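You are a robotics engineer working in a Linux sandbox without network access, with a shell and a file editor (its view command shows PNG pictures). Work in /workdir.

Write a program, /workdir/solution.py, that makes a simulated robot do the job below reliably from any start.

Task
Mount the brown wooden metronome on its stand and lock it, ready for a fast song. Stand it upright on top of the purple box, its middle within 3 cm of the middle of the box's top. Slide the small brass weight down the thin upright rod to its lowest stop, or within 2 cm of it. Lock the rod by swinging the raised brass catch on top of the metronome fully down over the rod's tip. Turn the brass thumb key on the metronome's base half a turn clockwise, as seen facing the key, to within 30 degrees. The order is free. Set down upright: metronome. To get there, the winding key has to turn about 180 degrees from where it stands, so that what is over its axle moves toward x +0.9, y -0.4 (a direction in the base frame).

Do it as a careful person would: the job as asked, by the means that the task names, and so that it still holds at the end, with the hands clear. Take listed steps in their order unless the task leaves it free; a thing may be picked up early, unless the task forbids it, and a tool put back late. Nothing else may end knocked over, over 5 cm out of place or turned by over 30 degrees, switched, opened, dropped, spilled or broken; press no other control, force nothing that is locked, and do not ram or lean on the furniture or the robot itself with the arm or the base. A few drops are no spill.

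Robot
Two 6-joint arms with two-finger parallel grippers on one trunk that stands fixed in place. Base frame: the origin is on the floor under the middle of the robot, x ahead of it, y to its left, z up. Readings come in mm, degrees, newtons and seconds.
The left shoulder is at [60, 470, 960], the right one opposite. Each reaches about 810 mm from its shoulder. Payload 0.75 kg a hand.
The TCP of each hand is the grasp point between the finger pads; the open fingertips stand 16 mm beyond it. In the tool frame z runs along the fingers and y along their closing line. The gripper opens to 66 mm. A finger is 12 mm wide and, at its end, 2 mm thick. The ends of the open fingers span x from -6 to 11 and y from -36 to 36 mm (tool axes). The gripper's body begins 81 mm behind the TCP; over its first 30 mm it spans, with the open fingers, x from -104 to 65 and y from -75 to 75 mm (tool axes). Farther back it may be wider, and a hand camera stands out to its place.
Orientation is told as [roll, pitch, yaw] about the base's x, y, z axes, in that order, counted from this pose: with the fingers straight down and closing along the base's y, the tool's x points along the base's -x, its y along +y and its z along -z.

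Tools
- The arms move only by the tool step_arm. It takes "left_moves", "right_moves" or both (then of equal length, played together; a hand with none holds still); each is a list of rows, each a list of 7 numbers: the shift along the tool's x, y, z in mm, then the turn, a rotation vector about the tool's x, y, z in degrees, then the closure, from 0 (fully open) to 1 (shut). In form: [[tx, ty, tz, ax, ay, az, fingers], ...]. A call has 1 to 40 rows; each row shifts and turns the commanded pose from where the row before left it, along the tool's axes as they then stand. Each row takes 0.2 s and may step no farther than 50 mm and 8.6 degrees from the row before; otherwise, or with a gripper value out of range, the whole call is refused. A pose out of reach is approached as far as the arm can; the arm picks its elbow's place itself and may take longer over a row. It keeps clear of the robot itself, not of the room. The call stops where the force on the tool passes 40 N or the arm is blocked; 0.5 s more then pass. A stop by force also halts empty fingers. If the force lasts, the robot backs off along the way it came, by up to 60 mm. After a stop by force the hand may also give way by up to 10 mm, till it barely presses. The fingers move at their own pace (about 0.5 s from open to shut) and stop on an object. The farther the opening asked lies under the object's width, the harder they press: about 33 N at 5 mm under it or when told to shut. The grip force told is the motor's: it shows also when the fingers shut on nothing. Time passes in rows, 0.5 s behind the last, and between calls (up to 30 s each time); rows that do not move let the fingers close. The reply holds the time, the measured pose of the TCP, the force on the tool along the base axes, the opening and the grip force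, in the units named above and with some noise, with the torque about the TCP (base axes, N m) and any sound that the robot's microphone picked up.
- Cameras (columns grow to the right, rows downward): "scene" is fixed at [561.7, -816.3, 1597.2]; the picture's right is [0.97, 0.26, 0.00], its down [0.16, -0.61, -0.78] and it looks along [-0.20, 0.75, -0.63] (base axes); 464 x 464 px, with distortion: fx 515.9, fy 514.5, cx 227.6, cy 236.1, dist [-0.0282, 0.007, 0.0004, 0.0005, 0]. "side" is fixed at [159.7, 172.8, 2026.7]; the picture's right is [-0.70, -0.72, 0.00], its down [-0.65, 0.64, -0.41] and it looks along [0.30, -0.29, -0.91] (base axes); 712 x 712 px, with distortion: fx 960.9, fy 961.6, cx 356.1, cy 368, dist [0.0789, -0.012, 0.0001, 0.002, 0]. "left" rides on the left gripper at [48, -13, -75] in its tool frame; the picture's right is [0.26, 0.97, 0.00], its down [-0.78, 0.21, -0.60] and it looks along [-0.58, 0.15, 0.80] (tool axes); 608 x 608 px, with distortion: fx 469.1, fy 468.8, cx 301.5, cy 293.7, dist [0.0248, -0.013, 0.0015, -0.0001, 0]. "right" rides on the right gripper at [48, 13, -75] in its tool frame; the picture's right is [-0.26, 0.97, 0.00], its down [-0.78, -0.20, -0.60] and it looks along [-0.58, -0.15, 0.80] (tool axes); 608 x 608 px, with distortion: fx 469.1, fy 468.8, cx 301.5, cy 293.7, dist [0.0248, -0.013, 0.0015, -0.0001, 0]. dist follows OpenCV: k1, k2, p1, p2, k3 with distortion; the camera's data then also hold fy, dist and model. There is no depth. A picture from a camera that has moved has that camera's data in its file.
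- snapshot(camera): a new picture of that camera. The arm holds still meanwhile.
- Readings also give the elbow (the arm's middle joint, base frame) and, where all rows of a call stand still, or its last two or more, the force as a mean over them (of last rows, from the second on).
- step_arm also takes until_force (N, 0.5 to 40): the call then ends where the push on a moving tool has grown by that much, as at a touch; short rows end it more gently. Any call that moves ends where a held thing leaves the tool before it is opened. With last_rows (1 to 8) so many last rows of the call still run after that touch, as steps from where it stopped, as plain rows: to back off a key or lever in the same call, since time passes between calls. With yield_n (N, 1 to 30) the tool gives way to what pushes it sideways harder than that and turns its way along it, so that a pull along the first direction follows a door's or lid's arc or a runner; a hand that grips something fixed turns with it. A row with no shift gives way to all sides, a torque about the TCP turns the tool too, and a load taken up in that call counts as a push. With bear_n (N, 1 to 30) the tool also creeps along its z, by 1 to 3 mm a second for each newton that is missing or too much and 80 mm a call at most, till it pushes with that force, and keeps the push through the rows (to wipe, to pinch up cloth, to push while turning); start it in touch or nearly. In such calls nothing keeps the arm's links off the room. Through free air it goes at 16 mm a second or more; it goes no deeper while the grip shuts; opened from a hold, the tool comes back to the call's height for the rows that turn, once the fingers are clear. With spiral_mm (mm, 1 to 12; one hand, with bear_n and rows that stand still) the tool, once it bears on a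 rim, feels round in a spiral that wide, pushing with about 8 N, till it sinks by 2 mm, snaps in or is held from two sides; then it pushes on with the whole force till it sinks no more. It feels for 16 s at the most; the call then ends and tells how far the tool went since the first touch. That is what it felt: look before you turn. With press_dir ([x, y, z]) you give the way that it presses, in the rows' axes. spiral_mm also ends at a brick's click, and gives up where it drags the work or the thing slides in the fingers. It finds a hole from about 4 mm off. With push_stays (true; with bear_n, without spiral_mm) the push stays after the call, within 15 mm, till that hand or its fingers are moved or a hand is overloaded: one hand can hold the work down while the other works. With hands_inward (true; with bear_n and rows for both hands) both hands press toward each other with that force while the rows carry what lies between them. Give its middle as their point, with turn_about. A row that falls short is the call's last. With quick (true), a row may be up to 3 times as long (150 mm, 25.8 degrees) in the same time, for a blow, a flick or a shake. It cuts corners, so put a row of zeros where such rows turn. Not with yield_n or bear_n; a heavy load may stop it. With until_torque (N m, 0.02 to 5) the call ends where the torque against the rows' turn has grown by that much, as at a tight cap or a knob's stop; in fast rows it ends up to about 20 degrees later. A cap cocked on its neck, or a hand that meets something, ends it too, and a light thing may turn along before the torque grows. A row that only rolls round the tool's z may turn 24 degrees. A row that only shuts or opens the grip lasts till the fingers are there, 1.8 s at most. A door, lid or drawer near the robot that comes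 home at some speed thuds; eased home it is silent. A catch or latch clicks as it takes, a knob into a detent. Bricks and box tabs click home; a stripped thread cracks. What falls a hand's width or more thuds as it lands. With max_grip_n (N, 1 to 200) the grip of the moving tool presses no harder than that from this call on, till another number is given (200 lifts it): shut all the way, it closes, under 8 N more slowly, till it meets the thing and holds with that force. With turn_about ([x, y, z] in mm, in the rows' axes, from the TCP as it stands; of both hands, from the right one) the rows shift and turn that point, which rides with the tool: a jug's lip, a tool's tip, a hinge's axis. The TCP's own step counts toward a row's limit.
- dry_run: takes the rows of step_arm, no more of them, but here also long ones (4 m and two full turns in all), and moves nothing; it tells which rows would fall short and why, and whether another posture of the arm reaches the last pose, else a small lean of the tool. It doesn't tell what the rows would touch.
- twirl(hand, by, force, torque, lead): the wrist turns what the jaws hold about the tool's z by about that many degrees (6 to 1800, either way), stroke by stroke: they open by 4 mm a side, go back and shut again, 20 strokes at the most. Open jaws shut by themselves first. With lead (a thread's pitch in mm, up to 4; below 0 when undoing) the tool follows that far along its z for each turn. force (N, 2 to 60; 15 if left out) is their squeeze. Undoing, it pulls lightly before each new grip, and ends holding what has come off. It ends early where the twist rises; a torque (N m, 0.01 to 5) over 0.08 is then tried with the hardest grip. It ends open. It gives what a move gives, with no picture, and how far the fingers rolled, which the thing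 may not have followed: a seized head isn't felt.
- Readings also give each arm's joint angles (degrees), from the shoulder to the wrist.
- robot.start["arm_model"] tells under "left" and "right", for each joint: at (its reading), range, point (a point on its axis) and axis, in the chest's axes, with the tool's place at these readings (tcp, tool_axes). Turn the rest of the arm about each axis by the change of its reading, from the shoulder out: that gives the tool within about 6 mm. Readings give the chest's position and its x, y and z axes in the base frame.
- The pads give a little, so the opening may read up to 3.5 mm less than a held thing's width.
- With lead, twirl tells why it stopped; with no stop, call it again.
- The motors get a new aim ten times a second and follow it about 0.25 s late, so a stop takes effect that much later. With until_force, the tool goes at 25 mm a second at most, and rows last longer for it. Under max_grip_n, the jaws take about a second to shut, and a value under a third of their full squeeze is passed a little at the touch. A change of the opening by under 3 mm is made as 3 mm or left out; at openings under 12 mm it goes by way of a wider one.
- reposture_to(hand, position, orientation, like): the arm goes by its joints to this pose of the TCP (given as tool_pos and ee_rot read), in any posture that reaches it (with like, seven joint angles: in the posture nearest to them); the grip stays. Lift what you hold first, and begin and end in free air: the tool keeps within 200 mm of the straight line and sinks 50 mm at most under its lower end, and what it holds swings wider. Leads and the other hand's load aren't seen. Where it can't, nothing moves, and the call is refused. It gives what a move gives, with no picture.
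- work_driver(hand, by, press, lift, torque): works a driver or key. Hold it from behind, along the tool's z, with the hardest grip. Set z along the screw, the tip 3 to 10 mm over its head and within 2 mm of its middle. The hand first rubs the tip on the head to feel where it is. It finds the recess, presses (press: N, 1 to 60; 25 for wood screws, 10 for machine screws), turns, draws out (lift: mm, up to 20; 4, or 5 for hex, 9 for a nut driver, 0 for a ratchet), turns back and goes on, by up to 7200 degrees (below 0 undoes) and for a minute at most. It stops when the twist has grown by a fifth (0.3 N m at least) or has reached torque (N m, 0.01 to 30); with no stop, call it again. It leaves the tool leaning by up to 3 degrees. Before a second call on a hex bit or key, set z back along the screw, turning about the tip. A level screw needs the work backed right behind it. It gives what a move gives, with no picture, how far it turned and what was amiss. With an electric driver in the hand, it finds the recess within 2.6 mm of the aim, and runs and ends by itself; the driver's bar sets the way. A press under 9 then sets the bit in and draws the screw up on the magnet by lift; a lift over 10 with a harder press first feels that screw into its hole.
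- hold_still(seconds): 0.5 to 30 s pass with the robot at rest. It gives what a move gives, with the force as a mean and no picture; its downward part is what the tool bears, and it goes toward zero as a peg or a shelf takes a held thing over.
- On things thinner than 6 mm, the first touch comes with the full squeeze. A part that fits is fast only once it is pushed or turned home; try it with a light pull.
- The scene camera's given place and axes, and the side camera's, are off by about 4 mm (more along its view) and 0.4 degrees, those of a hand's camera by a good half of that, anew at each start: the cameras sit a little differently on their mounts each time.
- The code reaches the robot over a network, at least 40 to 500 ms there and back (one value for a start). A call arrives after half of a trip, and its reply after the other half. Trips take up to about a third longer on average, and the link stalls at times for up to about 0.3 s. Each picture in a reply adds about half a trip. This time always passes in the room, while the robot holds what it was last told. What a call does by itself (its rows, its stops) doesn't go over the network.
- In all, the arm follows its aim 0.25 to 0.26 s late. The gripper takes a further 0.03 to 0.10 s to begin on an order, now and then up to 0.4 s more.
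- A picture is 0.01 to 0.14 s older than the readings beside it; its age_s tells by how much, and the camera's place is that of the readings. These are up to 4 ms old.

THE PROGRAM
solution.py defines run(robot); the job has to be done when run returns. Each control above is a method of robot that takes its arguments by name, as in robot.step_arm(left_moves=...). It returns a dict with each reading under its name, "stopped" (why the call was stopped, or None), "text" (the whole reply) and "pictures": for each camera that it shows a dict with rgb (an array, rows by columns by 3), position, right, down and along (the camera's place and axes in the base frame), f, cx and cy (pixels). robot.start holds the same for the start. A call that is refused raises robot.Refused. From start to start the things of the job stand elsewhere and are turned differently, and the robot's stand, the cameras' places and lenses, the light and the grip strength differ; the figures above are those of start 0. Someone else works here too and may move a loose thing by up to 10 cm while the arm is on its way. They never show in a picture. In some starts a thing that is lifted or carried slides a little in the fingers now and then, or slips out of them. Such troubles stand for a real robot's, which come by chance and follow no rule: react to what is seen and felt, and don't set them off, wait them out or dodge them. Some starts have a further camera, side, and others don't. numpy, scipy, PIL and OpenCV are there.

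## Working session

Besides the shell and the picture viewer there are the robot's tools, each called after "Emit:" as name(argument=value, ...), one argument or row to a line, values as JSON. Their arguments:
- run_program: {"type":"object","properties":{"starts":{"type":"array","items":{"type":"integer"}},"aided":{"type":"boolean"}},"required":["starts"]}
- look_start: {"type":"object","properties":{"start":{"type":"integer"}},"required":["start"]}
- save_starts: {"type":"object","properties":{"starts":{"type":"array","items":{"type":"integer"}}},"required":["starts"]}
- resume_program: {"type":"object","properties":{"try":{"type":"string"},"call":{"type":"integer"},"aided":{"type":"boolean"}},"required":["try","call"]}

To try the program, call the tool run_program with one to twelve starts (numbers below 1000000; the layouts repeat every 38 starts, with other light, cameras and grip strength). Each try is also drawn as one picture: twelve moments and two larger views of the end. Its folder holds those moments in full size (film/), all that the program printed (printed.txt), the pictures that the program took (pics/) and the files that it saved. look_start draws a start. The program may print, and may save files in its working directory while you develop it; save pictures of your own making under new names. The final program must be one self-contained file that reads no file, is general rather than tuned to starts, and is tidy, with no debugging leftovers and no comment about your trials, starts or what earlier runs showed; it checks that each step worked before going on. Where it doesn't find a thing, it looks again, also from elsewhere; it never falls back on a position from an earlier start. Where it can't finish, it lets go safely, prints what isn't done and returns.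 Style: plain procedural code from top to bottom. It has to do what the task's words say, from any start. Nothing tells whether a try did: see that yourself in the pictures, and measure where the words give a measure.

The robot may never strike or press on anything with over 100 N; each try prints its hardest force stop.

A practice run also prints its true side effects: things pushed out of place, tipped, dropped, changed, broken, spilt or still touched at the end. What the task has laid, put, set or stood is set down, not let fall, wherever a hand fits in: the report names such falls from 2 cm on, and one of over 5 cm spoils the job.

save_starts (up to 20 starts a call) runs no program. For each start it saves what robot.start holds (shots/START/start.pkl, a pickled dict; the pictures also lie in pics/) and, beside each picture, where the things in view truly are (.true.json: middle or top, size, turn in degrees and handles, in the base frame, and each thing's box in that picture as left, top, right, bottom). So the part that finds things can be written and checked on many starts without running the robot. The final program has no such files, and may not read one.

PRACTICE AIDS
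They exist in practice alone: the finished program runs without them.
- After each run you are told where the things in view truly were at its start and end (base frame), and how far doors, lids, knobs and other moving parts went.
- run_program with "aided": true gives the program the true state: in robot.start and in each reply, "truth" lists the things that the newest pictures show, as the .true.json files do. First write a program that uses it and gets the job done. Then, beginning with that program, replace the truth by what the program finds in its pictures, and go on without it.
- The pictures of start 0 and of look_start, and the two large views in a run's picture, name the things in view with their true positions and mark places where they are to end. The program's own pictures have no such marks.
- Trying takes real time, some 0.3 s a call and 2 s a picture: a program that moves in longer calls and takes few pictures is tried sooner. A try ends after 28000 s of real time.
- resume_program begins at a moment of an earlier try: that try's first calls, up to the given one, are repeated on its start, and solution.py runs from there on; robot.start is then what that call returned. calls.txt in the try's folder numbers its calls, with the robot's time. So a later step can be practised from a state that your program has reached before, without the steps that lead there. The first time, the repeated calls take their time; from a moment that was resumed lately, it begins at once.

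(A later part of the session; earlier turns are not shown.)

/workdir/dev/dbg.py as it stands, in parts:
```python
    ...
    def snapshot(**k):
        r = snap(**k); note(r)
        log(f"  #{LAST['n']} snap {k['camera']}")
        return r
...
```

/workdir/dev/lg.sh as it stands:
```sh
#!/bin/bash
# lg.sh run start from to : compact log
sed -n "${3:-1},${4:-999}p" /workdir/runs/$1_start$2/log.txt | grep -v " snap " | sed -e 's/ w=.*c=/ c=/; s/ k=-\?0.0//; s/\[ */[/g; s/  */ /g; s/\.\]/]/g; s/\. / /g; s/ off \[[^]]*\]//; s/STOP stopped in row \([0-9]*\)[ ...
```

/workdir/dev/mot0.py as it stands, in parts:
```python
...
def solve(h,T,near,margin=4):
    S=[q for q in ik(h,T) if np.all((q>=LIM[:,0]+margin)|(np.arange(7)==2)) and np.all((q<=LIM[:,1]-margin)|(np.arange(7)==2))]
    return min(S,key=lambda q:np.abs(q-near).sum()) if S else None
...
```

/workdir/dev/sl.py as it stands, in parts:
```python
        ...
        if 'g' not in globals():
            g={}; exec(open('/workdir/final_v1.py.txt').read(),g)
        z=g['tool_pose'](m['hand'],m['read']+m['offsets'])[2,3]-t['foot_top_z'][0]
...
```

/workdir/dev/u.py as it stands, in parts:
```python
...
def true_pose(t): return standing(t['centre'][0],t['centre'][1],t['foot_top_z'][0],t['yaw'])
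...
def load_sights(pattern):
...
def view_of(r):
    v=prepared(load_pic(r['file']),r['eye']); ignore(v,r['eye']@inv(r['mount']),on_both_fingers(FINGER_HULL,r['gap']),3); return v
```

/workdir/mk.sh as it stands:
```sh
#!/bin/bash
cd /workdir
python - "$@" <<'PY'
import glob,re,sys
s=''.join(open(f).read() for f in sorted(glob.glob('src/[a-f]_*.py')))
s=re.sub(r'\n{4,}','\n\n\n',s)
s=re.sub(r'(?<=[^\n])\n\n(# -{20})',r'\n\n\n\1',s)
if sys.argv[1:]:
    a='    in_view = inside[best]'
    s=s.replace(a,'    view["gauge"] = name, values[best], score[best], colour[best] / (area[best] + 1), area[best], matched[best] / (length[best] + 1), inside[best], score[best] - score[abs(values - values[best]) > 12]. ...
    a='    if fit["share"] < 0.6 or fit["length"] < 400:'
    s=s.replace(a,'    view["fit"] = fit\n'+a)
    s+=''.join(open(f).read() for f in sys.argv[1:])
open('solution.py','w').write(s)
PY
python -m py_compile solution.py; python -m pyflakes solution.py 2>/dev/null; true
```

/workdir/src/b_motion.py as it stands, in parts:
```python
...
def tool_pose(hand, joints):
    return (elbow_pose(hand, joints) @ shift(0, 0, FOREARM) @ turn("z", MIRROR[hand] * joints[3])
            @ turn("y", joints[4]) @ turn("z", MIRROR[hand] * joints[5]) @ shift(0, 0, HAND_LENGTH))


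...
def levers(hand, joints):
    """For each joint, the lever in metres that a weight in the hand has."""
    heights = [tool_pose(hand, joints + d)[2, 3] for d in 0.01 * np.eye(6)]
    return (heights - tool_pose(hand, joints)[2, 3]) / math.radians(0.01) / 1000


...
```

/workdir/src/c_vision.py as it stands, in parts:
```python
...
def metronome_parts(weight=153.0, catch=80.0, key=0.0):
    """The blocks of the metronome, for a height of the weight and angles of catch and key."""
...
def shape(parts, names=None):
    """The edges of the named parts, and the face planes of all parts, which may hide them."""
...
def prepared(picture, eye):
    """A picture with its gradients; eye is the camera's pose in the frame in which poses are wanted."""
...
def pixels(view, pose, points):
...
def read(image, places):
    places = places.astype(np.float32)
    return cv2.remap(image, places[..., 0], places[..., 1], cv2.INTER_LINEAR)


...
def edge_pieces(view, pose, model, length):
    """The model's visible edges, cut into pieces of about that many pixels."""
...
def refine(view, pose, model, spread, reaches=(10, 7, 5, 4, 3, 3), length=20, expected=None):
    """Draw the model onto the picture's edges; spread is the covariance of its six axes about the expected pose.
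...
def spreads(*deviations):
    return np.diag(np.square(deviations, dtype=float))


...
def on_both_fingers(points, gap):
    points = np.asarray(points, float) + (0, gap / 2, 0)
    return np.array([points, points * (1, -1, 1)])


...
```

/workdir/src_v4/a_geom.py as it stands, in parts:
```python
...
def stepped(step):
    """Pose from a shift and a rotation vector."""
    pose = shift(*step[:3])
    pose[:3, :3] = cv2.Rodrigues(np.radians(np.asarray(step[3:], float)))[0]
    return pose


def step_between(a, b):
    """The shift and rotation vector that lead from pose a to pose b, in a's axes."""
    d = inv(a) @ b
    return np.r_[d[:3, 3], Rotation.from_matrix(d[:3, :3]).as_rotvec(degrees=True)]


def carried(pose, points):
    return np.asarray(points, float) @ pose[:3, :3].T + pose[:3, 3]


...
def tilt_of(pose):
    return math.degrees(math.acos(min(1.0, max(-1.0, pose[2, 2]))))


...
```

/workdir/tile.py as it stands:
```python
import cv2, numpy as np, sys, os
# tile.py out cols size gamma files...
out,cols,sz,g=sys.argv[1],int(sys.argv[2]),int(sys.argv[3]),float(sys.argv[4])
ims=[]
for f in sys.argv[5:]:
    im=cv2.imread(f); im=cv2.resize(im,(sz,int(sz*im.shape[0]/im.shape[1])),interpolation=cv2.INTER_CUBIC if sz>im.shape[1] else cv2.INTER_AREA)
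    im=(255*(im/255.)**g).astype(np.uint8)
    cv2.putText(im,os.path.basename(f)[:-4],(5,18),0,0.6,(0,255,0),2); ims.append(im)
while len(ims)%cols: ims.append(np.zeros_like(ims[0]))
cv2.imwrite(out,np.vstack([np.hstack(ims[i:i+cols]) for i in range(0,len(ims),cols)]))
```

```bash
cd /workdir && W=150 dev/lg.sh 025 203 | sed -n '21,40p'; echo ....; W=150 dev/lg.sh 025 204 | sed -n '3,20p'; echo ....;  W=150 dev/lg.sh 025 221 | sed -n '22,42p'
```

```text
 #19 r 8r f=[14 5 -6] gap=65.9 z=1026 q=[24 46 64 89 93 -108] | M [423 4 993] y25 t0 B [552 290] c=-0.0 p=-0.0 
sight #20 0.79/2089 change [0.2 1.9 -0.1 -0.2 -0.3 -0.2] at [429 2 880 26]
compare #22 scB0.90 siB0.90 scM0.61 siM0.86 err [6 -3] [7 -3] cams [-5 -10 -0 2]
 #23 r 6r f=[-2 -2 -8] gap=65.9 z=1065 q=[28 43 61 90 89 -102] | M [423 4 993] y25 t0 B [552 290] c=-0.0 p=-0.0 
 #24 r 2r f=[14 7 -5] gap=65.9 z=1066 q=[28 43 61 90 89 -102] | M [423 4 993] y25 t0 B [552 290] c=-0.0 p=-0.0 
 #25 r 5r f=[-21 -14 0] gap=65.9 z=1063 q=[32 44 60 90 86 -102] | M [423 4 993] y25 t0 B [552 290] c=-0.0 p=-0.0 
 #26 r 2r f=[-14 -10 1] gap=49.9 z=1063 q=[32 44 60 91 86 -102] | M [424 4 993] y25 t0 B [552 290] c=-0.0 p=-0.3 
 #27 r 4r f=[0 1 -13] gap=49.9 z=1085 q=[32 43 58 90 86 -99] | M [424 6 1015] y25 t0 B [552 290] c=-0.0 p=-0.2 
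held True slide 0 mark -116 zerr -0.2 room 126
held True slide 0 mark -116 zerr -0.2 room 126
 #28 r 8r f=[6 4 6] gap=49.9 z=1063 q=[32 44 60 92 87 -103] | M [423 5 993] y25 t0 B [552 290] c=-0.0 p=-0.2 
 #29 r 5r f=[6 3 11] gap=49.9 z=1063 q=[32 44 61 92 87 -104] | M [423 5 993] y25 t0 B [552 290] c=-0.0 p=-0.2 
 #30 r 2r f=[4 2 8] gap=49.9 z=1063 q=[32 44 61 93 87 -104] | M [423 5 993] y25 t0 B [552 290] c=-0.0 p=-0.2 
set_down True dz 0.1
 #31 r 2r f=[2 2 1] gap=65.9 z=1063 q=[32 44 61 93 87 -104] | M [423 5 993] y25 t0 B [552 290] c=-0.0 p=-0.2 
 #32 r 19r f=[-24 -6 3] gap=65.9 z=985 q=[17 51 62 86 100 -112] | M [423 5 993] y25 t0 B [552 290] c=-0.0 p=-0.2 
 #33 r 2r f=[-22 -6 3] gap=65.9 z=985 q=[17 51 62 86 100 -112] | M [423 5 993] y25 t0 B [552 290] c=-0.0 p=-0.2 
sight #34 0.85/1864 change [-0.2 -3.6 0.8 0.1 -0.2 0.5] at [428 6 880 26]
compare #36 scB0.90 siB0.90 scM0.81 siM0.85 err [7 -3] [7 0] cams [-6 -10 -1 2]
 #37 r 25r f=[12 2 9] gap=65.9 z=1158 q=[1 -19 91 0 110 2] | M [423 5 993] y25 t0 B [552 290] c=-0.0 p=-0.2 
....
PLAN catch:r20@-135(0.7) | M [557 -126 993] y42 t0 B [485 183] c=80.0 p=0.0
 #4 r 21r f=[1 3 5] gap=65.9 z=1038 q=[71 12 104 -78 67 111] | M [557 -126 993] y42 t0 B [485 183] c=80.0 p=0.0 
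sight #5 0.89/940 change [18.2 19.3 15.5 1 -3.1 1.5] at [553 -122 880 42]
 #6 r 9r f=[-7 -13 -3] gap=65.9 z=1115 q=[64 14 88 -76 62 97] | M [557 -126 993] y42 t0 B [485 183] c=80.0 p=0.0 
sight #7 0.80/716 change [-0.2 -0.9 -5.4 -0.4 -0.2 -0.5] at [554 -121 880 42]
gauge catch 80.0 true 80.0 [80 0.52 0.68 2961 0.54 1 0.29]
 #8 r 2r f=[-5 -12 -3] gap=4.2 z=1115 q=[63 14 88 -76 62 97] | M [557 -126 993] y42 t0 B [485 183] c=80.0 p=0.0 
 #9 r 7r f=[-8 -16 -7] gap=4.2 z=1176 q=[61 14 76 -71 64 83] | M [557 -126 993] y42 t0 B [485 183] c=80.0 p=0.0 
 #10 r 8r f=[-11 -13 -5] gap=4.2 z=1175 q=[53 22 64 -67 58 76] | M [557 -126 993] y42 t0 B [485 183] c=80.0 p=0.0 
 #11 r 24r f=[-6 -6 5] gap=3.6 z=1127 q=[49 21 75 -74 49 86] | M [565 -135 997] y42 t6 B [485 183] c=80.0 p=0.0 
 #12 r 20r f=[9 16 2] gap=4.2 z=1110 q=[64 14 88 -77 63 98] | M [557 -126 993] y42 t0 B [485 183] c=79.6 p=-0.0 
 #13 r 2r f=[6 10 -2] gap=65.9 z=1111 q=[64 14 89 -77 63 98] | M [557 -126 993] y42 t0 B [485 183] c=79.6 p=-0.0 
sight #14 0.78/638 change [-0.1 -0.5 -1 0.2 0.1 -0.3] at [554 -121 880 42]
gauge catch 80.0 true 79.6 [80 0.58 0.7 2866 0.58 1 0.3 ]
 #15 r 7r f=[2 1 5] gap=65.9 z=1046 q=[72 15 101 -81 67 113] | M [557 -126 993] y42 t0 B [485 183] c=79.6 p=-0.0 
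 #16 r 21r f=[0 2 -9] gap=65.9 z=1160 q=[1 -18 90 -3 108 4] | M [557 -126 993] y42 t0 B [485 183] c=79.6 p=-0.0 
SURVEY 0.2 metronome 0.83 [551 -125 880] 43 box 0.83 [479 186 880] 140 | M [557 -126 993] y42 t0 B [485 183] c=79.6 p=-0.0
compare #18 scB0.77 siB0.85 scM0.82 siM0.83 err [-5 6] [-4 4] cams [-5 -2 1 -3]
....
sight #21 0.91/810 moved change [-3.9 7.8 -2 0.1 0 -6.1] at [489 -24 880 27]
 #22 l 3r f=[-12 8 -1] gap=65.9 z=1047 q=[38 9 106 96 24 -104] | M [505 -20 993] y25 t0 B [550 382] c=-0.0 p=-0.0 
sight #23 0.93/827 moved change [2.1 -9.9 1.1 -0.1 0.3 -3.7] at [494 -32 880 22]
 #24 l 2r f=[-13 7 -2] gap=65.9 z=1048 q=[36 12 102 91 29 -100] | M [505 -20 993] y25 t0 B [550 382] c=-0.0 p=-0.0 
sight #25 0.93/584 change [0.5 0.4 -0.9 0.1 0.1 0.1] at [495 -32 880 23]
compare #27 scB0.92 siB0.94 scM0.81 siM0.90 err [3 -7] [2 -5] cams [4 -1 -0 1]
 #28 l 5r f=[-13 10 -1] gap=65.9 z=1064 q=[39 17 91 79 28 -87] | M [505 -20 993] y25 t0 B [550 382] c=-0.0 p=-0.0 
 #29 l 8r f=[-12 13 -1] gap=65.9 z=1061 q=[42 26 78 70 27 -76] | M [517 -46 1000] y25 t14 B [550 382] c=-0.0 p=-0.0 
 #30 l 2r f=[-9 10 1] gap=0.0 z=1062 q=[42 26 78 70 27 -76] | M [517 -45 1000] y25 t14 B [550 382] c=-0.0 p=-0.0 
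 #31 l 2r f=[-1 0 -1] gap=65.9 z=1063 q=[42 26 78 71 27 -78] | M [517 -46 1000] y25 t14 B [550 382] c=-0.0 p=-0.0 
 #32 l 20r f=[12 -9 -2] gap=65.9 z=1024 q=[30 4 118 99 37 -115] | M [505 -20 993] y25 t0 B [550 382] c=-0.0 p=-0.0 
 #33 l 2r f=[12 -7 -2] gap=65.9 z=1025 q=[30 4 119 100 37 -116] | M [505 -20 993] y25 t0 B [550 382] c=-0.0 p=-0.0 
 #34 l 27r f=[2 -2 -8] gap=65.9 z=1151 q=[1 -19 92 1 110 1] | M [505 -20 993] y25 t0 B [550 382] c=-0.0 p=-0.0 
SURVEY 0.2 metronome 0.88 [509 -24 880] 25 box 0.93 [554 375 880] 2 | M [505 -20 993] y25 t0 B [550 382] c=-0.0 p=-0.0
compare #36 scB0.92 siB0.94 scM0.82 siM0.90 err [3 -7] [3 -5] cams [4 -2 -0 1]
PLAN carry:l10@-180->tab[420 55]10(0.9) carry:r0@0->tab[420 55]-80(0.9) carry:l30@0->box[553 375]-80(1.0) weight:l30@0(1.0) key:l0@0(0.8) | M [505 -20
 #37 l 23r f=[3 -2 7] gap=65.9 z=996 q=[28 9 125 -55 -45 38] | M [505 -20 993] y25 t0 B [550 382] c=-0.0 p=-0.0 
sight #38 0.96/509 change [-3.3 -4 -4.8 0.8 0.2 -0.2] at [508 -28 880 25]
 #39 l 8r f=[-11 10 -1] gap=65.9 z=1035 q=[36 15 107 -60 -34 50] | M [505 -20 993] y25 t0 B [550 382] c=-0.0 p=-0.0 
sight #40 0.92/564 change [1.8 1 0.4 0.1 -0.1 0 ] at [509 -28 880 25]
compare #42 scB0.92 siB0.94 scM0.80 siM0.90 err [4 -8] [4 -7] cams [2 -0 -2 3]
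```

```bash
cd /workdir && W=170 dev/lg.sh 025 221 | sed -n '1,23p' | grep -v '^ #'; cd runs; ls 025_start221/fit_0[123]*; python ../tile.py /tmp/a.png 3 460 1 025_start221/fit_019.jpg 025_start221/fit_021.jpg 025_start221/fit_023.jpg 025_start221/fit_025.jpg 025_start204/fit_005.jpg 025_start204/fit_007.jpg
```

```text
SURVEY 0.2 metronome 0.86 [509 -24 880] 25 box 0.94 [554 375 880] 2 | M [505 -20 993] y25 t0 B [550 382] c=80.0
compare #2 scB0.92 siB0.94 scM0.78 siM0.88 err [3 -7] [4 -4] cams [3 -2 -1 1]
PLAN catch:r20@-45(0.8) | M [505 -20 993] y25 t0 B [550 382] c=80.0
sight #5 0.83/2103 change [4 -3.6 7.1 1 -0.6 1.3] at [510 -25 880 25]
sight #7 0.79/1498 change [-0.2 1.4 0.5 0.3 -0 0.2] at [510 -25 880 26]
gauge catch 80.0 true 80.0 [80 0.4 0.39 3797 0.73 1 0.42]
sight #14 0.78/1295 change [-0.2 0.1 0.4 0.1 -0 0.1] at [510 -25 880 26]
PLAN carry:l20@-180->tab[420 55]-4(0.9) carry:r0@0->tab[420 55]-79(0.9) carry:l30@0->box[554 374]-79(1.0) weight:l30@0(1.0) key:l0@0(0.9) | M [505 -20 993] y25 t0 B [550 
sight #19 0.94/801 moved change [-12.6 4 -8.7 0.6 2 7.3] at [496 -28 880 33]
sight #21 0.91/810 moved change [-3.9 7.8 -2 0.1 0 -6.1] at [489 -24 880 27]
025_start221/fit_014.jpg
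025_start221/fit_019.jpg
025_start221/fit_021.jpg
025_start221/fit_023.jpg
025_start221/fit_025.jpg
025_start221/fit_038.jpg
```

View /tmp/a.png

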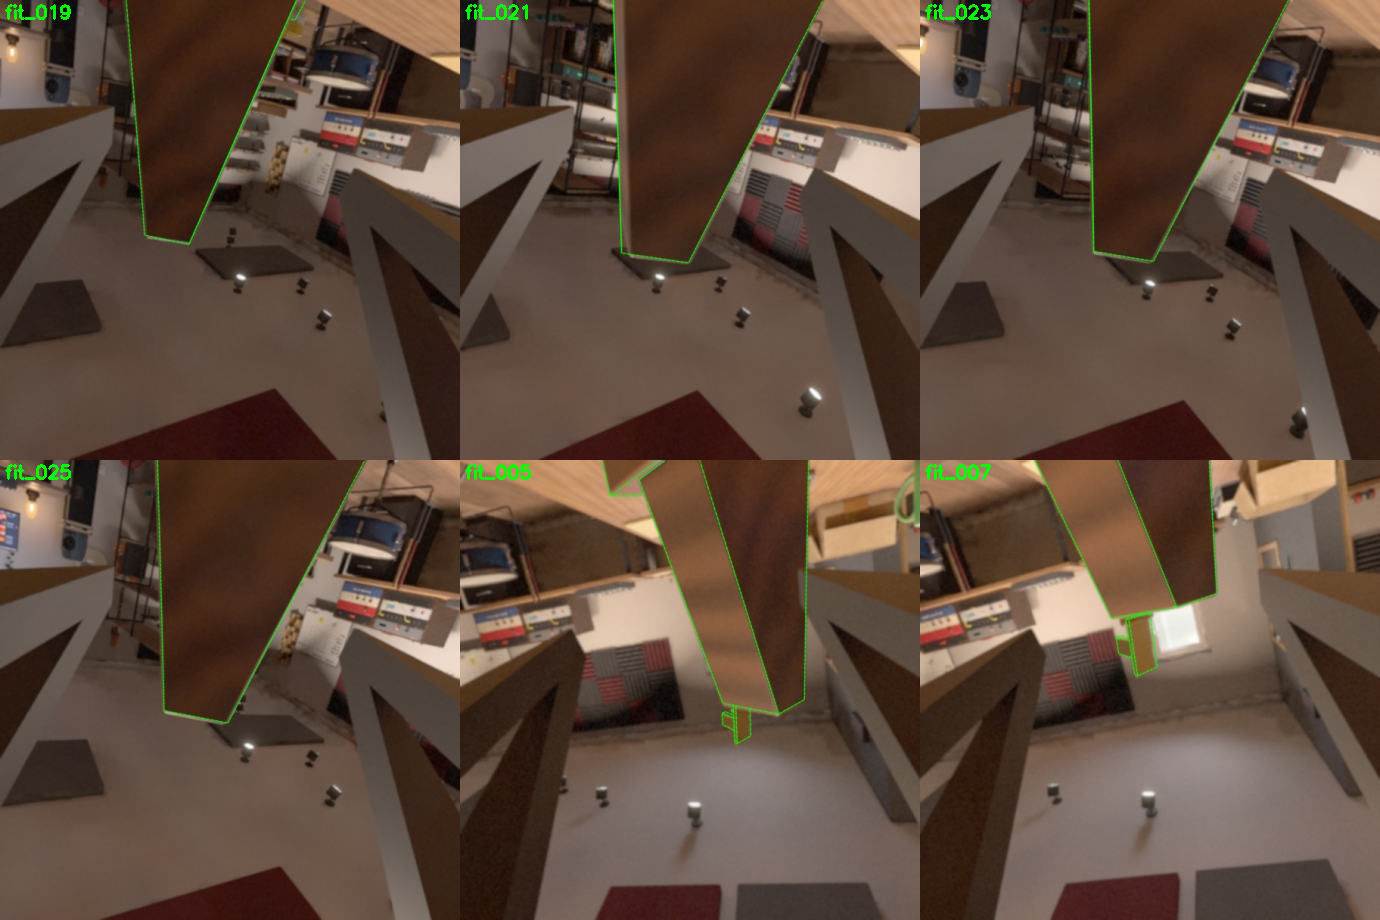

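```bash
cd /workdir && cat > solution.py <<'EOF'
def run(robot):
    for c in ("side", "scene", "left", "right"):
        try:
            robot.snapshot(camera=c)
        except Exception:
            pass
EOF
sed -n 26,30p runs/025_start221/calls.txt; sed -n 9,12p runs/025_start204/calls.txt; grep -E "^sight #(19|21|23|25)" runs/025_start221/log.txt | cut -c1-200;  grep -E "^sight #(5|7|14|20|22) " runs/025_start204/log.txt | cut -c1-200
```

```text
26 79.0 s snapshot
27 79.5 s snapshot
28 82.0 s step_arm
29 84.4 s step_arm
30 86.0 s step_arm
9 21.7 s step_arm
10 24.1 s step_arm
11 29.6 s step_arm
12 34.3 s step_arm
sight #19 0.94/801 moved change [-12.6   4.   -8.7   0.6   2.    7.3] off [-0.  -0.4 -0.5 -0.4  0.  -1.3] at [496. -28. 880.  33.]
sight #21 0.91/810 moved change [-3.9  7.8 -2.   0.1  0.  -6.1] off [-0.  -0.5 -0.7 -0.8 -0.1 -0.7] at [489. -24. 880.  27.]
sight #23 0.93/827 moved change [ 2.1 -9.9  1.1 -0.1  0.3 -3.7] off [-0.1 -0.5 -0.7 -1.2  0.3 -0.7] at [494. -32. 880.  22.]
sight #25 0.93/584 change [ 0.5  0.4 -0.9  0.1  0.1  0.1] off [-0.  -0.5 -0.6 -0.9 -0.  -0.9] at [495. -32. 880.  23.]
sight #5 0.89/940 change [18.2 19.3 15.5  1.  -3.1  1.5] off [-0.6  0.2  1.1  2.1  1.7 -1.7] at [ 553. -122.  880.   42.]
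sight #7 0.80/716 change [-0.2 -0.9 -5.4 -0.4 -0.2 -0.5] off [-0.9 -0.5  0.8  3.   0.9 -3.2] at [ 554. -121.  880.   42.]
sight #14 0.78/638 change [-0.1 -0.5 -1.   0.2  0.1 -0.3] off [-0.9 -0.5  0.9  2.9  0.8 -3.1] at [ 554. -121.  880.   42.]
sight #20 0.80/1097 change [-1.5  8.3 -2.   0.4  0.2  0.7] off [-1.1 -0.3  0.3  3.4  1.  -3.6] at [ 552. -120.  880.   42.]
sight #22 0.79/830 change [-0.7 -1.1  0.4 -0.2 -0.  -0. ] off [-1.1 -0.4  0.3  3.4  1.1 -3.6] at [ 552. -121.  880.   42.]
```

Emit:
resume_program(
  try="025_start221",
  call=28,
)

```text
start 221: the program ran to its end; ended at 84 s after 4 calls; force stops 0; side effects: none; picture: runs/027_start221/film.png
truly, at the start (base frame, mm): metronome middle [505.0, -20.0, 993.0], turned 25.0 degrees; pedal box middle [550.0, 382.0, 912.0], turned -178.0 degrees; metronome weight middle [517.0, -45.0, 1033.0], slid to 45.0 (shut 0.0, open 90.0); metronome catch middle [512.0, -35.0, 1119.0], turned to 80.0 degrees (shut 0.0, open 80.0); winding key middle [554.0, -66.0, 910.0], turned to -0.0 degrees (shut 0.0, open 360.0)
truly, at the end (base frame, mm): metronome middle [505.0, -20.0, 993.0], turned 25.0 degrees; pedal box middle [550.0, 382.0, 912.0], turned -178.0 degrees; metronome weight middle [517.0, -45.0, 1033.0], slid to 45.0 (shut 0.0, open 90.0); metronome catch middle [517.0, -44.0, 1100.0], turned to -0.0 degrees (shut 0.0, open 80.0); winding key middle [554.0, -66.0, 910.0], turned to -0.0 degrees (shut 0.0, open 360.0); metronome pendulum middle [517.0, -44.0, 1018.0], turned to -0.0 degrees (shut -28.0, open 28.0)
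truly, parts that move: metronome weight slides from 0 (shut) to 90 (open) mm: 45 at the start, 45 to 45 on the way, 45 at the end; metronome catch turns from 0 (shut) to 80 (open) degrees: 80 at the start, -0 to 80 on the way, -0 at the end; winding key turns from 0 (shut) to 360 (open) degrees: -0 at the start, -0 to -0 on the way, -0 at the end; metronome pendulum turns from -28 (shut) to 28 (open) degrees: 0 at the start, 0 to 0 on the way, -0 at the end
```

Emit:
resume_program(
  try="025_start204",
  call=10,
)

```text
start 204: the program ran to its end; ended at 25 s after 4 calls; force stops 0; side effects: none; picture: runs/028_start204/film.png
truly, at the start (base frame, mm): metronome middle [557.0, -126.0, 993.0], turned 42.0 degrees; pedal box middle [485.0, 183.0, 912.0], turned 140.0 degrees; metronome weight middle [576.0, -147.0, 1033.0], slid to 45.0 (shut 0.0, open 90.0); metronome catch middle [568.0, -138.0, 1119.0], turned to 80.0 degrees (shut 0.0, open 80.0); winding key middle [617.0, -155.0, 910.0], turned to -0.0 degrees (shut 0.0, open 360.0); metronome pendulum middle [575.0, -146.0, 1018.0], turned to 0.0 degrees (shut -28.0, open 28.0)
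truly, at the end (base frame, mm): metronome middle [557.0, -126.0, 993.0], turned 42.0 degrees; pedal box middle [485.0, 183.0, 912.0], turned 140.0 degrees; metronome weight middle [576.0, -147.0, 1033.0], slid to 45.0 (shut 0.0, open 90.0); metronome catch middle [568.0, -138.0, 1119.0], turned to 80.0 degrees (shut 0.0, open 80.0); winding key middle [617.0, -155.0, 910.0], turned to -0.0 degrees (shut 0.0, open 360.0); metronome pendulum middle [575.0, -146.0, 1018.0], turned to 0.0 degrees (shut -28.0, open 28.0)
truly, parts that move: metronome weight slides from 0 (shut) to 90 (open) mm: 45 at the start, 45 to 45 on the way, 45 at the end; metronome catch turns from 0 (shut) to 80 (open) degrees: 80 at the start, 80 to 80 on the way, 80 at the end; winding key turns from 0 (shut) to 360 (open) degrees: -0 at the start, -0 to -0 on the way, -0 at the end; metronome pendulum turns from -28 (shut) to 28 (open) degrees: 0 at the start, 0 to 0 on the way, 0 at the end
```

```bash
cd /workdir/runs; ls 027_start221/pics 028_start204/pics | grep png | tr '\n' ' '; python ../tile.py /tmp/a.png 3 460 0.7 $(ls 027_start221/pics/*left.png | tail -1) $(ls 027_start221/pics/*side.png | tail -1) $(ls 027_start221/pics/*scene.png | tail -1) $(ls 028_start204/pics/*right.png | tail -1) $(ls 028_start204/pics/*side.png | tail -1) $(ls 028_start204/pics/*scene.png | tail -1)
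```

```text
039_side.png 040_scene.png 041_left.png 042_right.png 015_side.png 016_scene.png 017_left.png 018_right.png 
```

View /tmp/a.png

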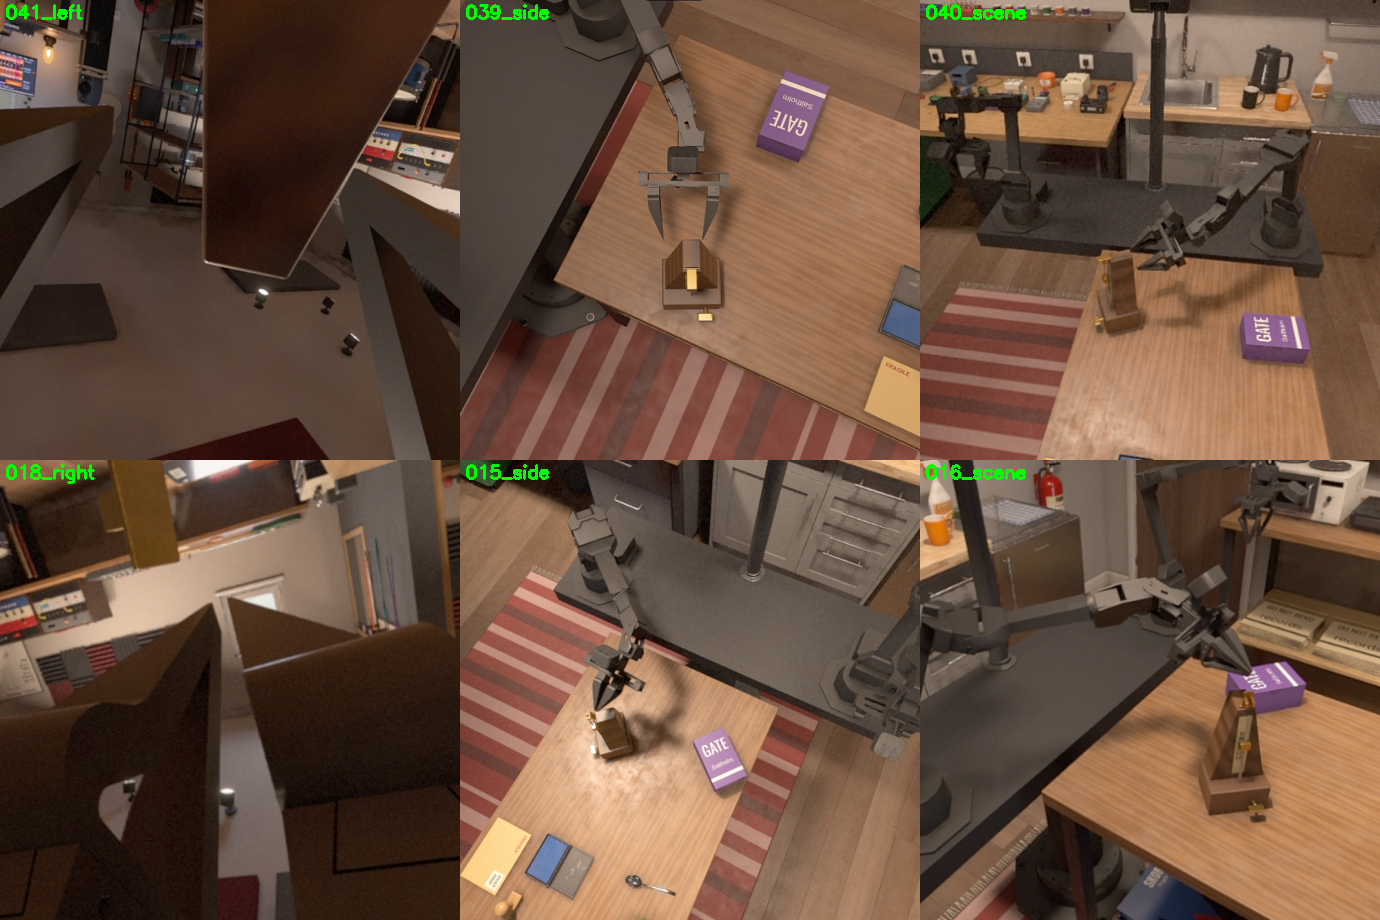

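```bash
cd /workdir && ./mk.sh && cat dev/u.py | head -40; ls dev; cat > dev/t30.py <<'EOF'
exec(open('/workdir/final_v1.py.txt').read())
import pickle, json, glob, sys
np.set_printoptions(suppress=True, linewidth=200, precision=1)
def load(f):
    j=json.load(open(f[:-4]+'.json')); j['rgb']=cv2.imread(f)[:,:,::-1]; return j
def draw(view,pose,model,im,c):
    for a, b in (pixels(view, pose, edge_pieces(view, pose, model, 6)) * 16).round().astype(int):
        cv2.line(im, tuple(map(int, a)), tuple(map(int, b)), c, 1, cv2.LINE_AA, 4)
ims=[]
for run,res,n,hand in (('025_start221','027_start221',28,'left'),('025_start204','028_start204',10,'right')):
    S=[s for s in pickle.load(open(f'runs/{run}/sights.pkl','rb')) if s['n']<n][-1]
    M=[m for m in pickle.load(open(f'runs/{run}/moves.pkl','rb')) if m['n']==n][0]
    pic=load(glob.glob(f'runs/{res}/pics/*{hand}.png')[0])
    tool=tool_pose(hand,M['read']+M['offsets'])
    view=prepared(pic,tool@S['mount'])
    print('tool in met',(inv(S['pose'])@tool)[:3,3],'mount',S['mount'][:3,3],'met tilt',tilt_of(S['pose']),S['pose'][:3,3])
    im=np.ascontiguousarray((255*(pic['rgb'][:,:,::-1]/255.)**.6).astype(np.uint8))
    model=shape(metronome_parts(**S['parts']))
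    draw(view,S['pose'],model,im,(0,255,0))
    draw(view,tool,{"edges": on_both_fingers(FINGER_OUTLINE, M['gap']).reshape(-1, 2, 3)},im,(0,0,255))
    ims.append(im)
cv2.imwrite('/tmp/a.png',np.hstack(ims))
EOF
python dev/t30.py
```

```text
import sys, pickle, json, glob, time, os
for f in sorted(glob.glob('/workdir/src/[a-f]_*.py')): exec(compile(open(f).read(),f,'exec'))
def load_pic(png):
    d=json.load(open(png[:-4]+'.json')); d={k:(np.array(v) if isinstance(v,list) else v) for k,v in d.items()}
    d['rgb']=cv2.imread(png)[:,:,::-1].copy(); return d
def truth(s):
    T={}
    for f in sorted(glob.glob(f'/workdir/shots/{s}/pics/*.true.json')):
        for t in json.load(open(f))['things']: T[t['name']]=t
    return T
def true_pose(t): return standing(t['centre'][0],t['centre'][1],t['foot_top_z'][0],t['yaw'])
def overlay(view,pose,model,im=None,col=(0,255,0),g=.6):
    if im is None: im=np.ascontiguousarray((255*(np.clip(view['rgb'],0,255)[:,:,::-1]/255.)**g).astype(np.uint8))
    for a,b in (pixels(view,pose,edge_pieces(view,pose,model,6))*16).round().astype(int): cv2.line(im,tuple(map(int,a)),tuple(map(int,b)),col,1,cv2.LINE_AA,4)
    return im
def sheet(ims,cols,out='/workdir/pics/t.png',sz=None):
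    if sz: ims=[cv2.resize(i,(sz,sz),interpolation=cv2.INTER_AREA) for i in ims]
    ims=list(ims)
    while len(ims)%cols: ims.append(np.zeros_like(ims[0]))
    cv2.imwrite(out,np.vstack([np.hstack(ims[i:i+cols]) for i in range(0,len(ims),cols)]))
def load_sights(pattern):
    out=[]
    for d in sorted(glob.glob('/workdir/runs/'+pattern)):
        if not os.path.exists(d+'/sights.pkl'): continue
        snaps=[int(l.split()[0][1:]) for l in open(d+'/log.txt') if ' snap ' in l]
        files=sorted(f for f in glob.glob(d+'/pics/*.png') if not os.path.basename(f).startswith('000'))
        for r in pickle.load(open(d+'/sights.pkl','rb')):
            r['file']=files[snaps.index(r['n'])]; r['run']=os.path.basename(d); T=r['truth']
            r['true']=dict(weight=108+T['metronome weight']['now'],catch=T['metronome catch']['now'],key=T['winding key']['now'],rod=T['metronome pendulum']['now']) if 'metronome weight' in T and 'metronome catch' in T and 'winding key' in T else None
            out.append(r)
    return out
def view_of(r):
    v=prepared(load_pic(r['file']),r['eye']); ignore(v,r['eye']@inv(r['mount']),on_both_fingers(FINGER_HULL,r['gap']),3); return v
a0.txt
a1.txt
dbg.py
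e1.py
e10.py
e2.py
e3.py
e4.py
e5.py
e6.py
e7.py
e8.py
e9.py
fit0.py
gs.py
init0.pkl
init1.pkl
init2.pkl
kin.py
lg.sh
mot0.py
o0.txt
o1.txt
poses.pkl
probe.py
sl.py
sm.py
t1.py
t10.py
t11.py
t12.py
t13.py
t14.py
t15.py
t16.py
t17.py
t18.py
t19.py
t2.py
t20.py
t21.py
t22.py
t23.py
t24.py
t25.py
t26.py
t27.py
t28.py
t29.py
t3.py
t4.py
t5.py
t6.py
t7.py
t8.py
t9.py
u.py
vis0.py
tool in met [ -0.4  66.2 193.9] mount [ 44.5 -12.9 -71.8] met tilt 0.09912175689222853 [495.  -31.6 879.7]
tool in met [ -8.6  16.5 286.6] mount [ 47.5  12.4 -76.6] met tilt 0.09284540439782116 [ 553.3 -121.2  879. ]
```

View /tmp/a.png

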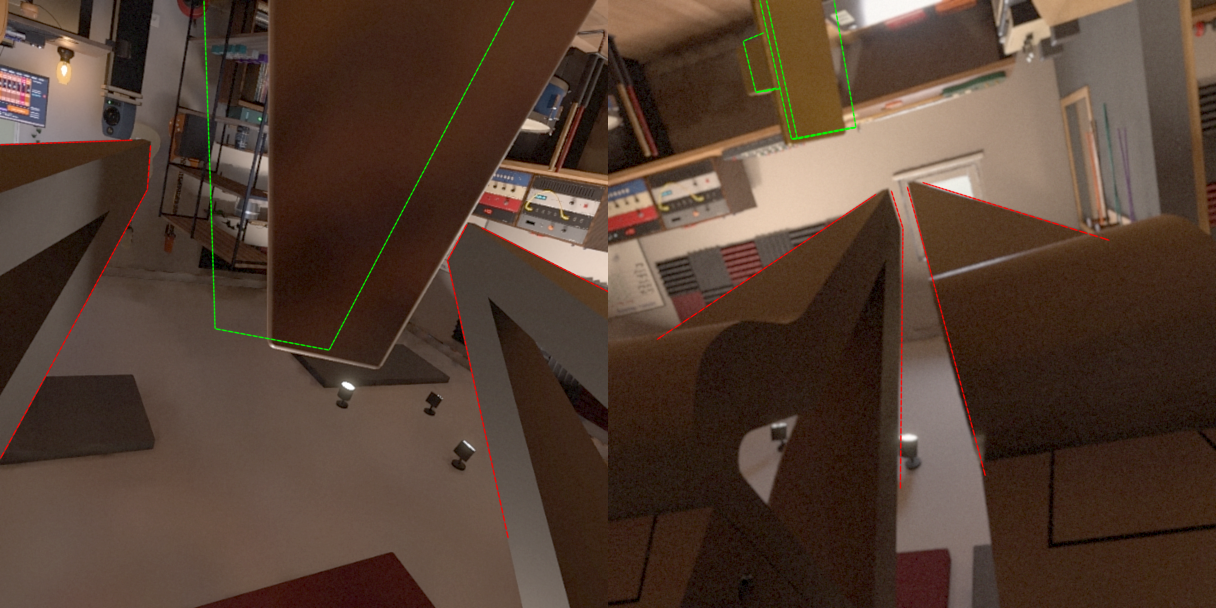

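```bash
cd /workdir/dev && cat > t31.py <<'EOF'
exec(open('u.py').read())
np.set_printoptions(suppress=True, linewidth=200, precision=3)
S=[s for s in load_sights('025_start221') if s['hand']=='left']
for s in S[:8]: print(s['n'],s['read'].round(0),levers('left',s['read']))
for m in pickle.load(open('/workdir/runs/025_start221/moves.pkl','rb')):
    if m['n'] in (18,20,22,24,28,29): print('move',m['n'],m['read'].round(0),levers('left',m['read']),m['side'])
EOF
python t31.py
cat > t32.py <<'EOF'
# refit every logged look with a loose prior; keep camera-frame pose and its information
exec(open('u.py').read())
part=int(sys.argv[1]); out=[]
runs=sorted(d for d in glob.glob('/workdir/runs/0*') if int(os.path.basename(d)[:3])>=10 and os.path.exists(d+'/sights.pkl') and os.path.exists(d+'/moves.pkl'))
for d in runs[part::2]:
    try: S=load_sights(os.path.basename(d)); M=pickle.load(open(d+'/moves.pkl','rb'))
    except Exception as e: print(d,'skip',e); continue
    for r in S:
        t=r['truth'].get('metronome')
        if r['pose'] is None or not t or t['tilt']>0: continue
        v=view_of(r); sp=spreads(15,15,15,4,4,4)
        f=refine(v,r['pose'],shape(metronome_parts(**r['parts'])),sp,(4,3,3))
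        mv=[m for m in M if m['n']<r['n'] and m['hand']==r['hand']]
        out.append(dict(run=r['run'],n=r['n'],hand=r['hand'],read=r['read'],mount=r['mount'],true=true_pose(t),cam=inv(r['eye'])@f['pose'],info=inv(f['spread'])-inv(sp),share=f['share'],length=f['length'],side=mv[-1]['side'] if mv else np.zeros(6)))
pickle.dump(out,open(f'looks{part}.pkl','wb')); print(len(out))
EOF
(python t32.py 0 & python t32.py 1; wait) 2>&1 | tail
```

```text
19 [  30.    4.  118.  103.   33. -119.] [ 0.    -0.488 -0.408  0.091  0.09   0.   ]
21 [  42.    9.  107.  105.   15. -110.] [ 0.    -0.555 -0.452  0.045  0.068  0.   ]
23 [  38.    9.  106.   96.   24. -104.] [ 0.    -0.547 -0.439  0.073  0.052  0.   ]
25 [  36.   12.  102.   90.   29. -100.] [ 0.    -0.555 -0.434  0.089  0.041  0.   ]
38 [ 28.   9. 126. -55. -45.  38.] [ 0.    -0.478 -0.371  0.083 -0.158  0.   ]
40 [ 36.  15. 107. -60. -33.  50.] [ 0.    -0.561 -0.426  0.081 -0.129  0.   ]
56 [  9.   5. 130. -85. -68.  49.] [ 0.    -0.363 -0.275  0.13  -0.136  0.   ]
87 [ 86.  27.  73. -60.  92. 104.] [ 0.    -0.459 -0.269 -0.171  0.04   0.   ]
move 18 [  29.    4.  118.  103.   33. -119.] [ 0.    -0.488 -0.408  0.091  0.091  0.   ] [ 1.  1.  1.  1. -1. -1.]
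move 20 [  42.    9.  107.  106.   15. -110.] [ 0.    -0.556 -0.452  0.045  0.07   0.   ] [ 1.  1. -1. -1. -1.  1.]
move 22 [  38.    9.  106.   96.   24. -104.] [ 0.    -0.547 -0.44   0.073  0.053  0.   ] [-1.  1. -1. -1.  1.  1.]
move 24 [  36.   12.  102.   91.   29. -101.] [ 0.    -0.556 -0.434  0.089  0.042  0.   ] [-1.  1. -1. -1.  1.  1.]
move 28 [ 39.  17.  91.  79.  28. -87.] [ 0.    -0.591 -0.447  0.088 -0.002  0.   ] [ 1.  1. -1. -1. -1.  1.]
move 29 [ 42.  26.  78.  70.  27. -76.] [ 0.    -0.641 -0.458  0.082 -0.038  0.   ] [ 1.  1. -1. -1. -1.  1.]
516
538
```

```bash
cd /workdir/dev && cat > t33.py <<'EOF'
exec(open('u.py').read())
np.set_printoptions(suppress=True, linewidth=200, precision=2)
L=[l for p in (0,1) for l in pickle.load(open(f'looks{p}.pkl','rb')) if l['share']>0.68 and l['length']>450]
def com_levers(hand,q,com):
    z=lambda q: carried(tool_pose(hand,q),com)[2]
    return (np.array([z(q+d) for d in 0.01*np.eye(6)])-z(q))/math.radians(0.01)/1000
for l in L:
    h,q=l['hand'],l['read']
    pred=lambda q,m=np.eye(4): inv(tool_pose(h,q)@l['mount']@m)@l['true']
    # linearise about the measured pose
    f=lambda q,m=np.eye(4): step_between(l['cam'],pred(q,m))
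    l['r']=-f(q)
    l['J']=np.array([(f(q+d)-f(q))/0.01 for d in 0.01*np.eye(6)]).T
    l['Jm']=np.array([(f(q,stepped(d))-f(q))/0.01 for d in 0.01*np.eye(6)]).T
    C=inv(l['info']+inv(spreads(40,40,40,15,15,15)))*1.5+spreads(.4,.4,.4,.05,.05,.3)+l['Jm']@spreads(.3,.3,.3,.08,.08,.08)@l['Jm'].T
    l['W']=np.linalg.cholesky(inv(C)).T
groups={}
for l in L: groups.setdefault((l['run'],l['hand']),[]).append(l)
PRI=np.array([1,1.1,1.3,2.7,2,3, 1,1,1,.25,.25,.25])
def fit(feat,show=True,its=5):
    F={id(l):l['J']@feat(l) for l in L}; k=F[id(L[0])].shape[1]
    w={id(l):1. for l in L}
    for it in range(its):
        H=np.eye(k)*1e-3; g=np.zeros(k); keep=[]
        for ls in groups.values():
            A=np.vstack([w[id(l)]*l['W']@np.c_[l['J'],l['Jm']] for l in ls]); B=np.vstack([w[id(l)]*l['W']@F[id(l)] for l in ls]); y=np.concatenate([w[id(l)]*l['W']@l['r'] for l in ls])
            K=inv(A.T@A+np.diag(PRI**-2.))@A.T
            H+=B.T@(B-A@K@B); g+=B.T@(y-A@K@y); keep.append((ls,K,B,y))
        c=np.linalg.solve(H,g); chi=[]; P=[]
        for ls,K,B,y in keep:
            p=K@(y-B@c); P.append(p)
            for l in ls:
                e=l['r']-np.c_[l['J'],l['Jm']]@p-F[id(l)]@c; l['e']=e; l['p']=p; x=((l['W']@e)**2).sum(); l['chi']=x; chi.append(x); w[id(l)]=(1+x/15)**-.5
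    if show: print('chi pct',np.percentile(chi,[50,75,90,97,99]),'cost',round(np.log1p(np.array(chi)/15).sum()*15+((np.array(P)/PRI)**2).sum()),'\n  coef',c,'\n  sd  ',np.sqrt(np.diag(inv(H))),'\n  offs sd',np.std(P,0))
    return c
if __name__=='__main__' and len(sys.argv)>1:
  print(len(L),len(groups))
  fit(lambda l: np.zeros((6,1)))
  for com in ((0,0,0),(0,0,-110),(10,0,-110),(-10,0,-110)):
    for l in L: l['lev']=com_levers(l['hand'],l['read'],com)
    print(com); fit(lambda l: np.diag(np.tanh(l['lev']/0.004))[:,3:])
  for l in L: l['lev']=com_levers(l['hand'],l['read'],(0,0,-110))
  print('linear'); fit(lambda l: np.diag(l['lev']))
  print('side'); fit(lambda l: np.diag(l['side']))
  print('all'); fit(lambda l: np.c_[np.diag(np.tanh(l['lev']/0.004))[:,3:5],np.diag(l['lev'])[:,1:5],np.diag(l['side'])])
EOF
python t33.py go
```

```text
1051 119
chi pct [  4.87   8.42  15.8   32.69 110.74] cost 6934 
  coef [0.] 
  sd   [31.62] 
  offs sd [0.99 0.63 0.67 2.71 1.35 2.15 0.75 0.88 1.54 0.14 0.13 0.11]
(0, 0, 0)
chi pct [  4.73   8.36  15.48  33.59 107.7 ] cost 6899 
  coef [-0.05 -0.05  0.  ] 
  sd   [ 0.02  0.01 31.62] 
  offs sd [0.99 0.63 0.67 2.7  1.35 2.15 0.76 0.89 1.53 0.14 0.13 0.11]
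(0, 0, -110)
chi pct [  4.74   8.33  15.48  33.55 107.51] cost 6895 
  coef [-0.06 -0.05  0.  ] 
  sd   [ 0.02  0.01 31.62] 
  offs sd [0.99 0.63 0.67 2.7  1.35 2.14 0.76 0.89 1.53 0.14 0.13 0.11]
(10, 0, -110)
chi pct [  4.59   8.23  15.31  33.89 108.22] cost 6822 
  coef [-0.06 -0.05 -0.21] 
  sd   [0.02 0.01 0.02] 
  offs sd [0.99 0.63 0.67 2.7  1.35 2.14 0.76 0.89 1.51 0.14 0.13 0.11]
(-10, 0, -110)
chi pct [  4.57   8.23  15.36  33.86 108.33] cost 6823 
  coef [-0.06 -0.05  0.21] 
  sd   [0.02 0.01 0.02] 
  offs sd [0.99 0.63 0.67 2.7  1.35 2.14 0.76 0.89 1.51 0.14 0.13 0.11]
linear
chi pct [  4.73   8.34  15.32  33.67 105.07] cost 6844 
  coef [ 0.   -0.41  0.24 -0.13 -2.23  0.  ] 
  sd   [31.62  0.07  0.12  0.31  0.26 31.62] 
  offs sd [0.99 0.63 0.67 2.7  1.35 2.14 0.76 0.91 1.51 0.13 0.13 0.11]
side
chi pct [  4.9    8.43  15.78  32.72 110.18] cost 6930 
  coef [ 0.   -0.   -0.   -0.01 -0.   -0.01] 
  sd   [0.   0.   0.   0.01 0.01 0.01] 
  offs sd [0.99 0.63 0.67 2.71 1.35 2.15 0.75 0.88 1.53 0.14 0.13 0.11]
all
chi pct [  4.69   8.28  14.82  33.47 103.42] cost 6822 
  coef [-0.11  0.   -0.45  0.25  1.3  -2.32  0.   -0.   -0.   -0.01 -0.   -0.02] 
  sd   [0.03 0.01 0.08 0.12 0.47 0.38 0.   0.   0.   0.01 0.01 0.01] 
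  offs sd [0.99 0.63 0.67 2.71 1.35 2.14 0.77 0.91 1.51 0.13 0.13 0.11]
```

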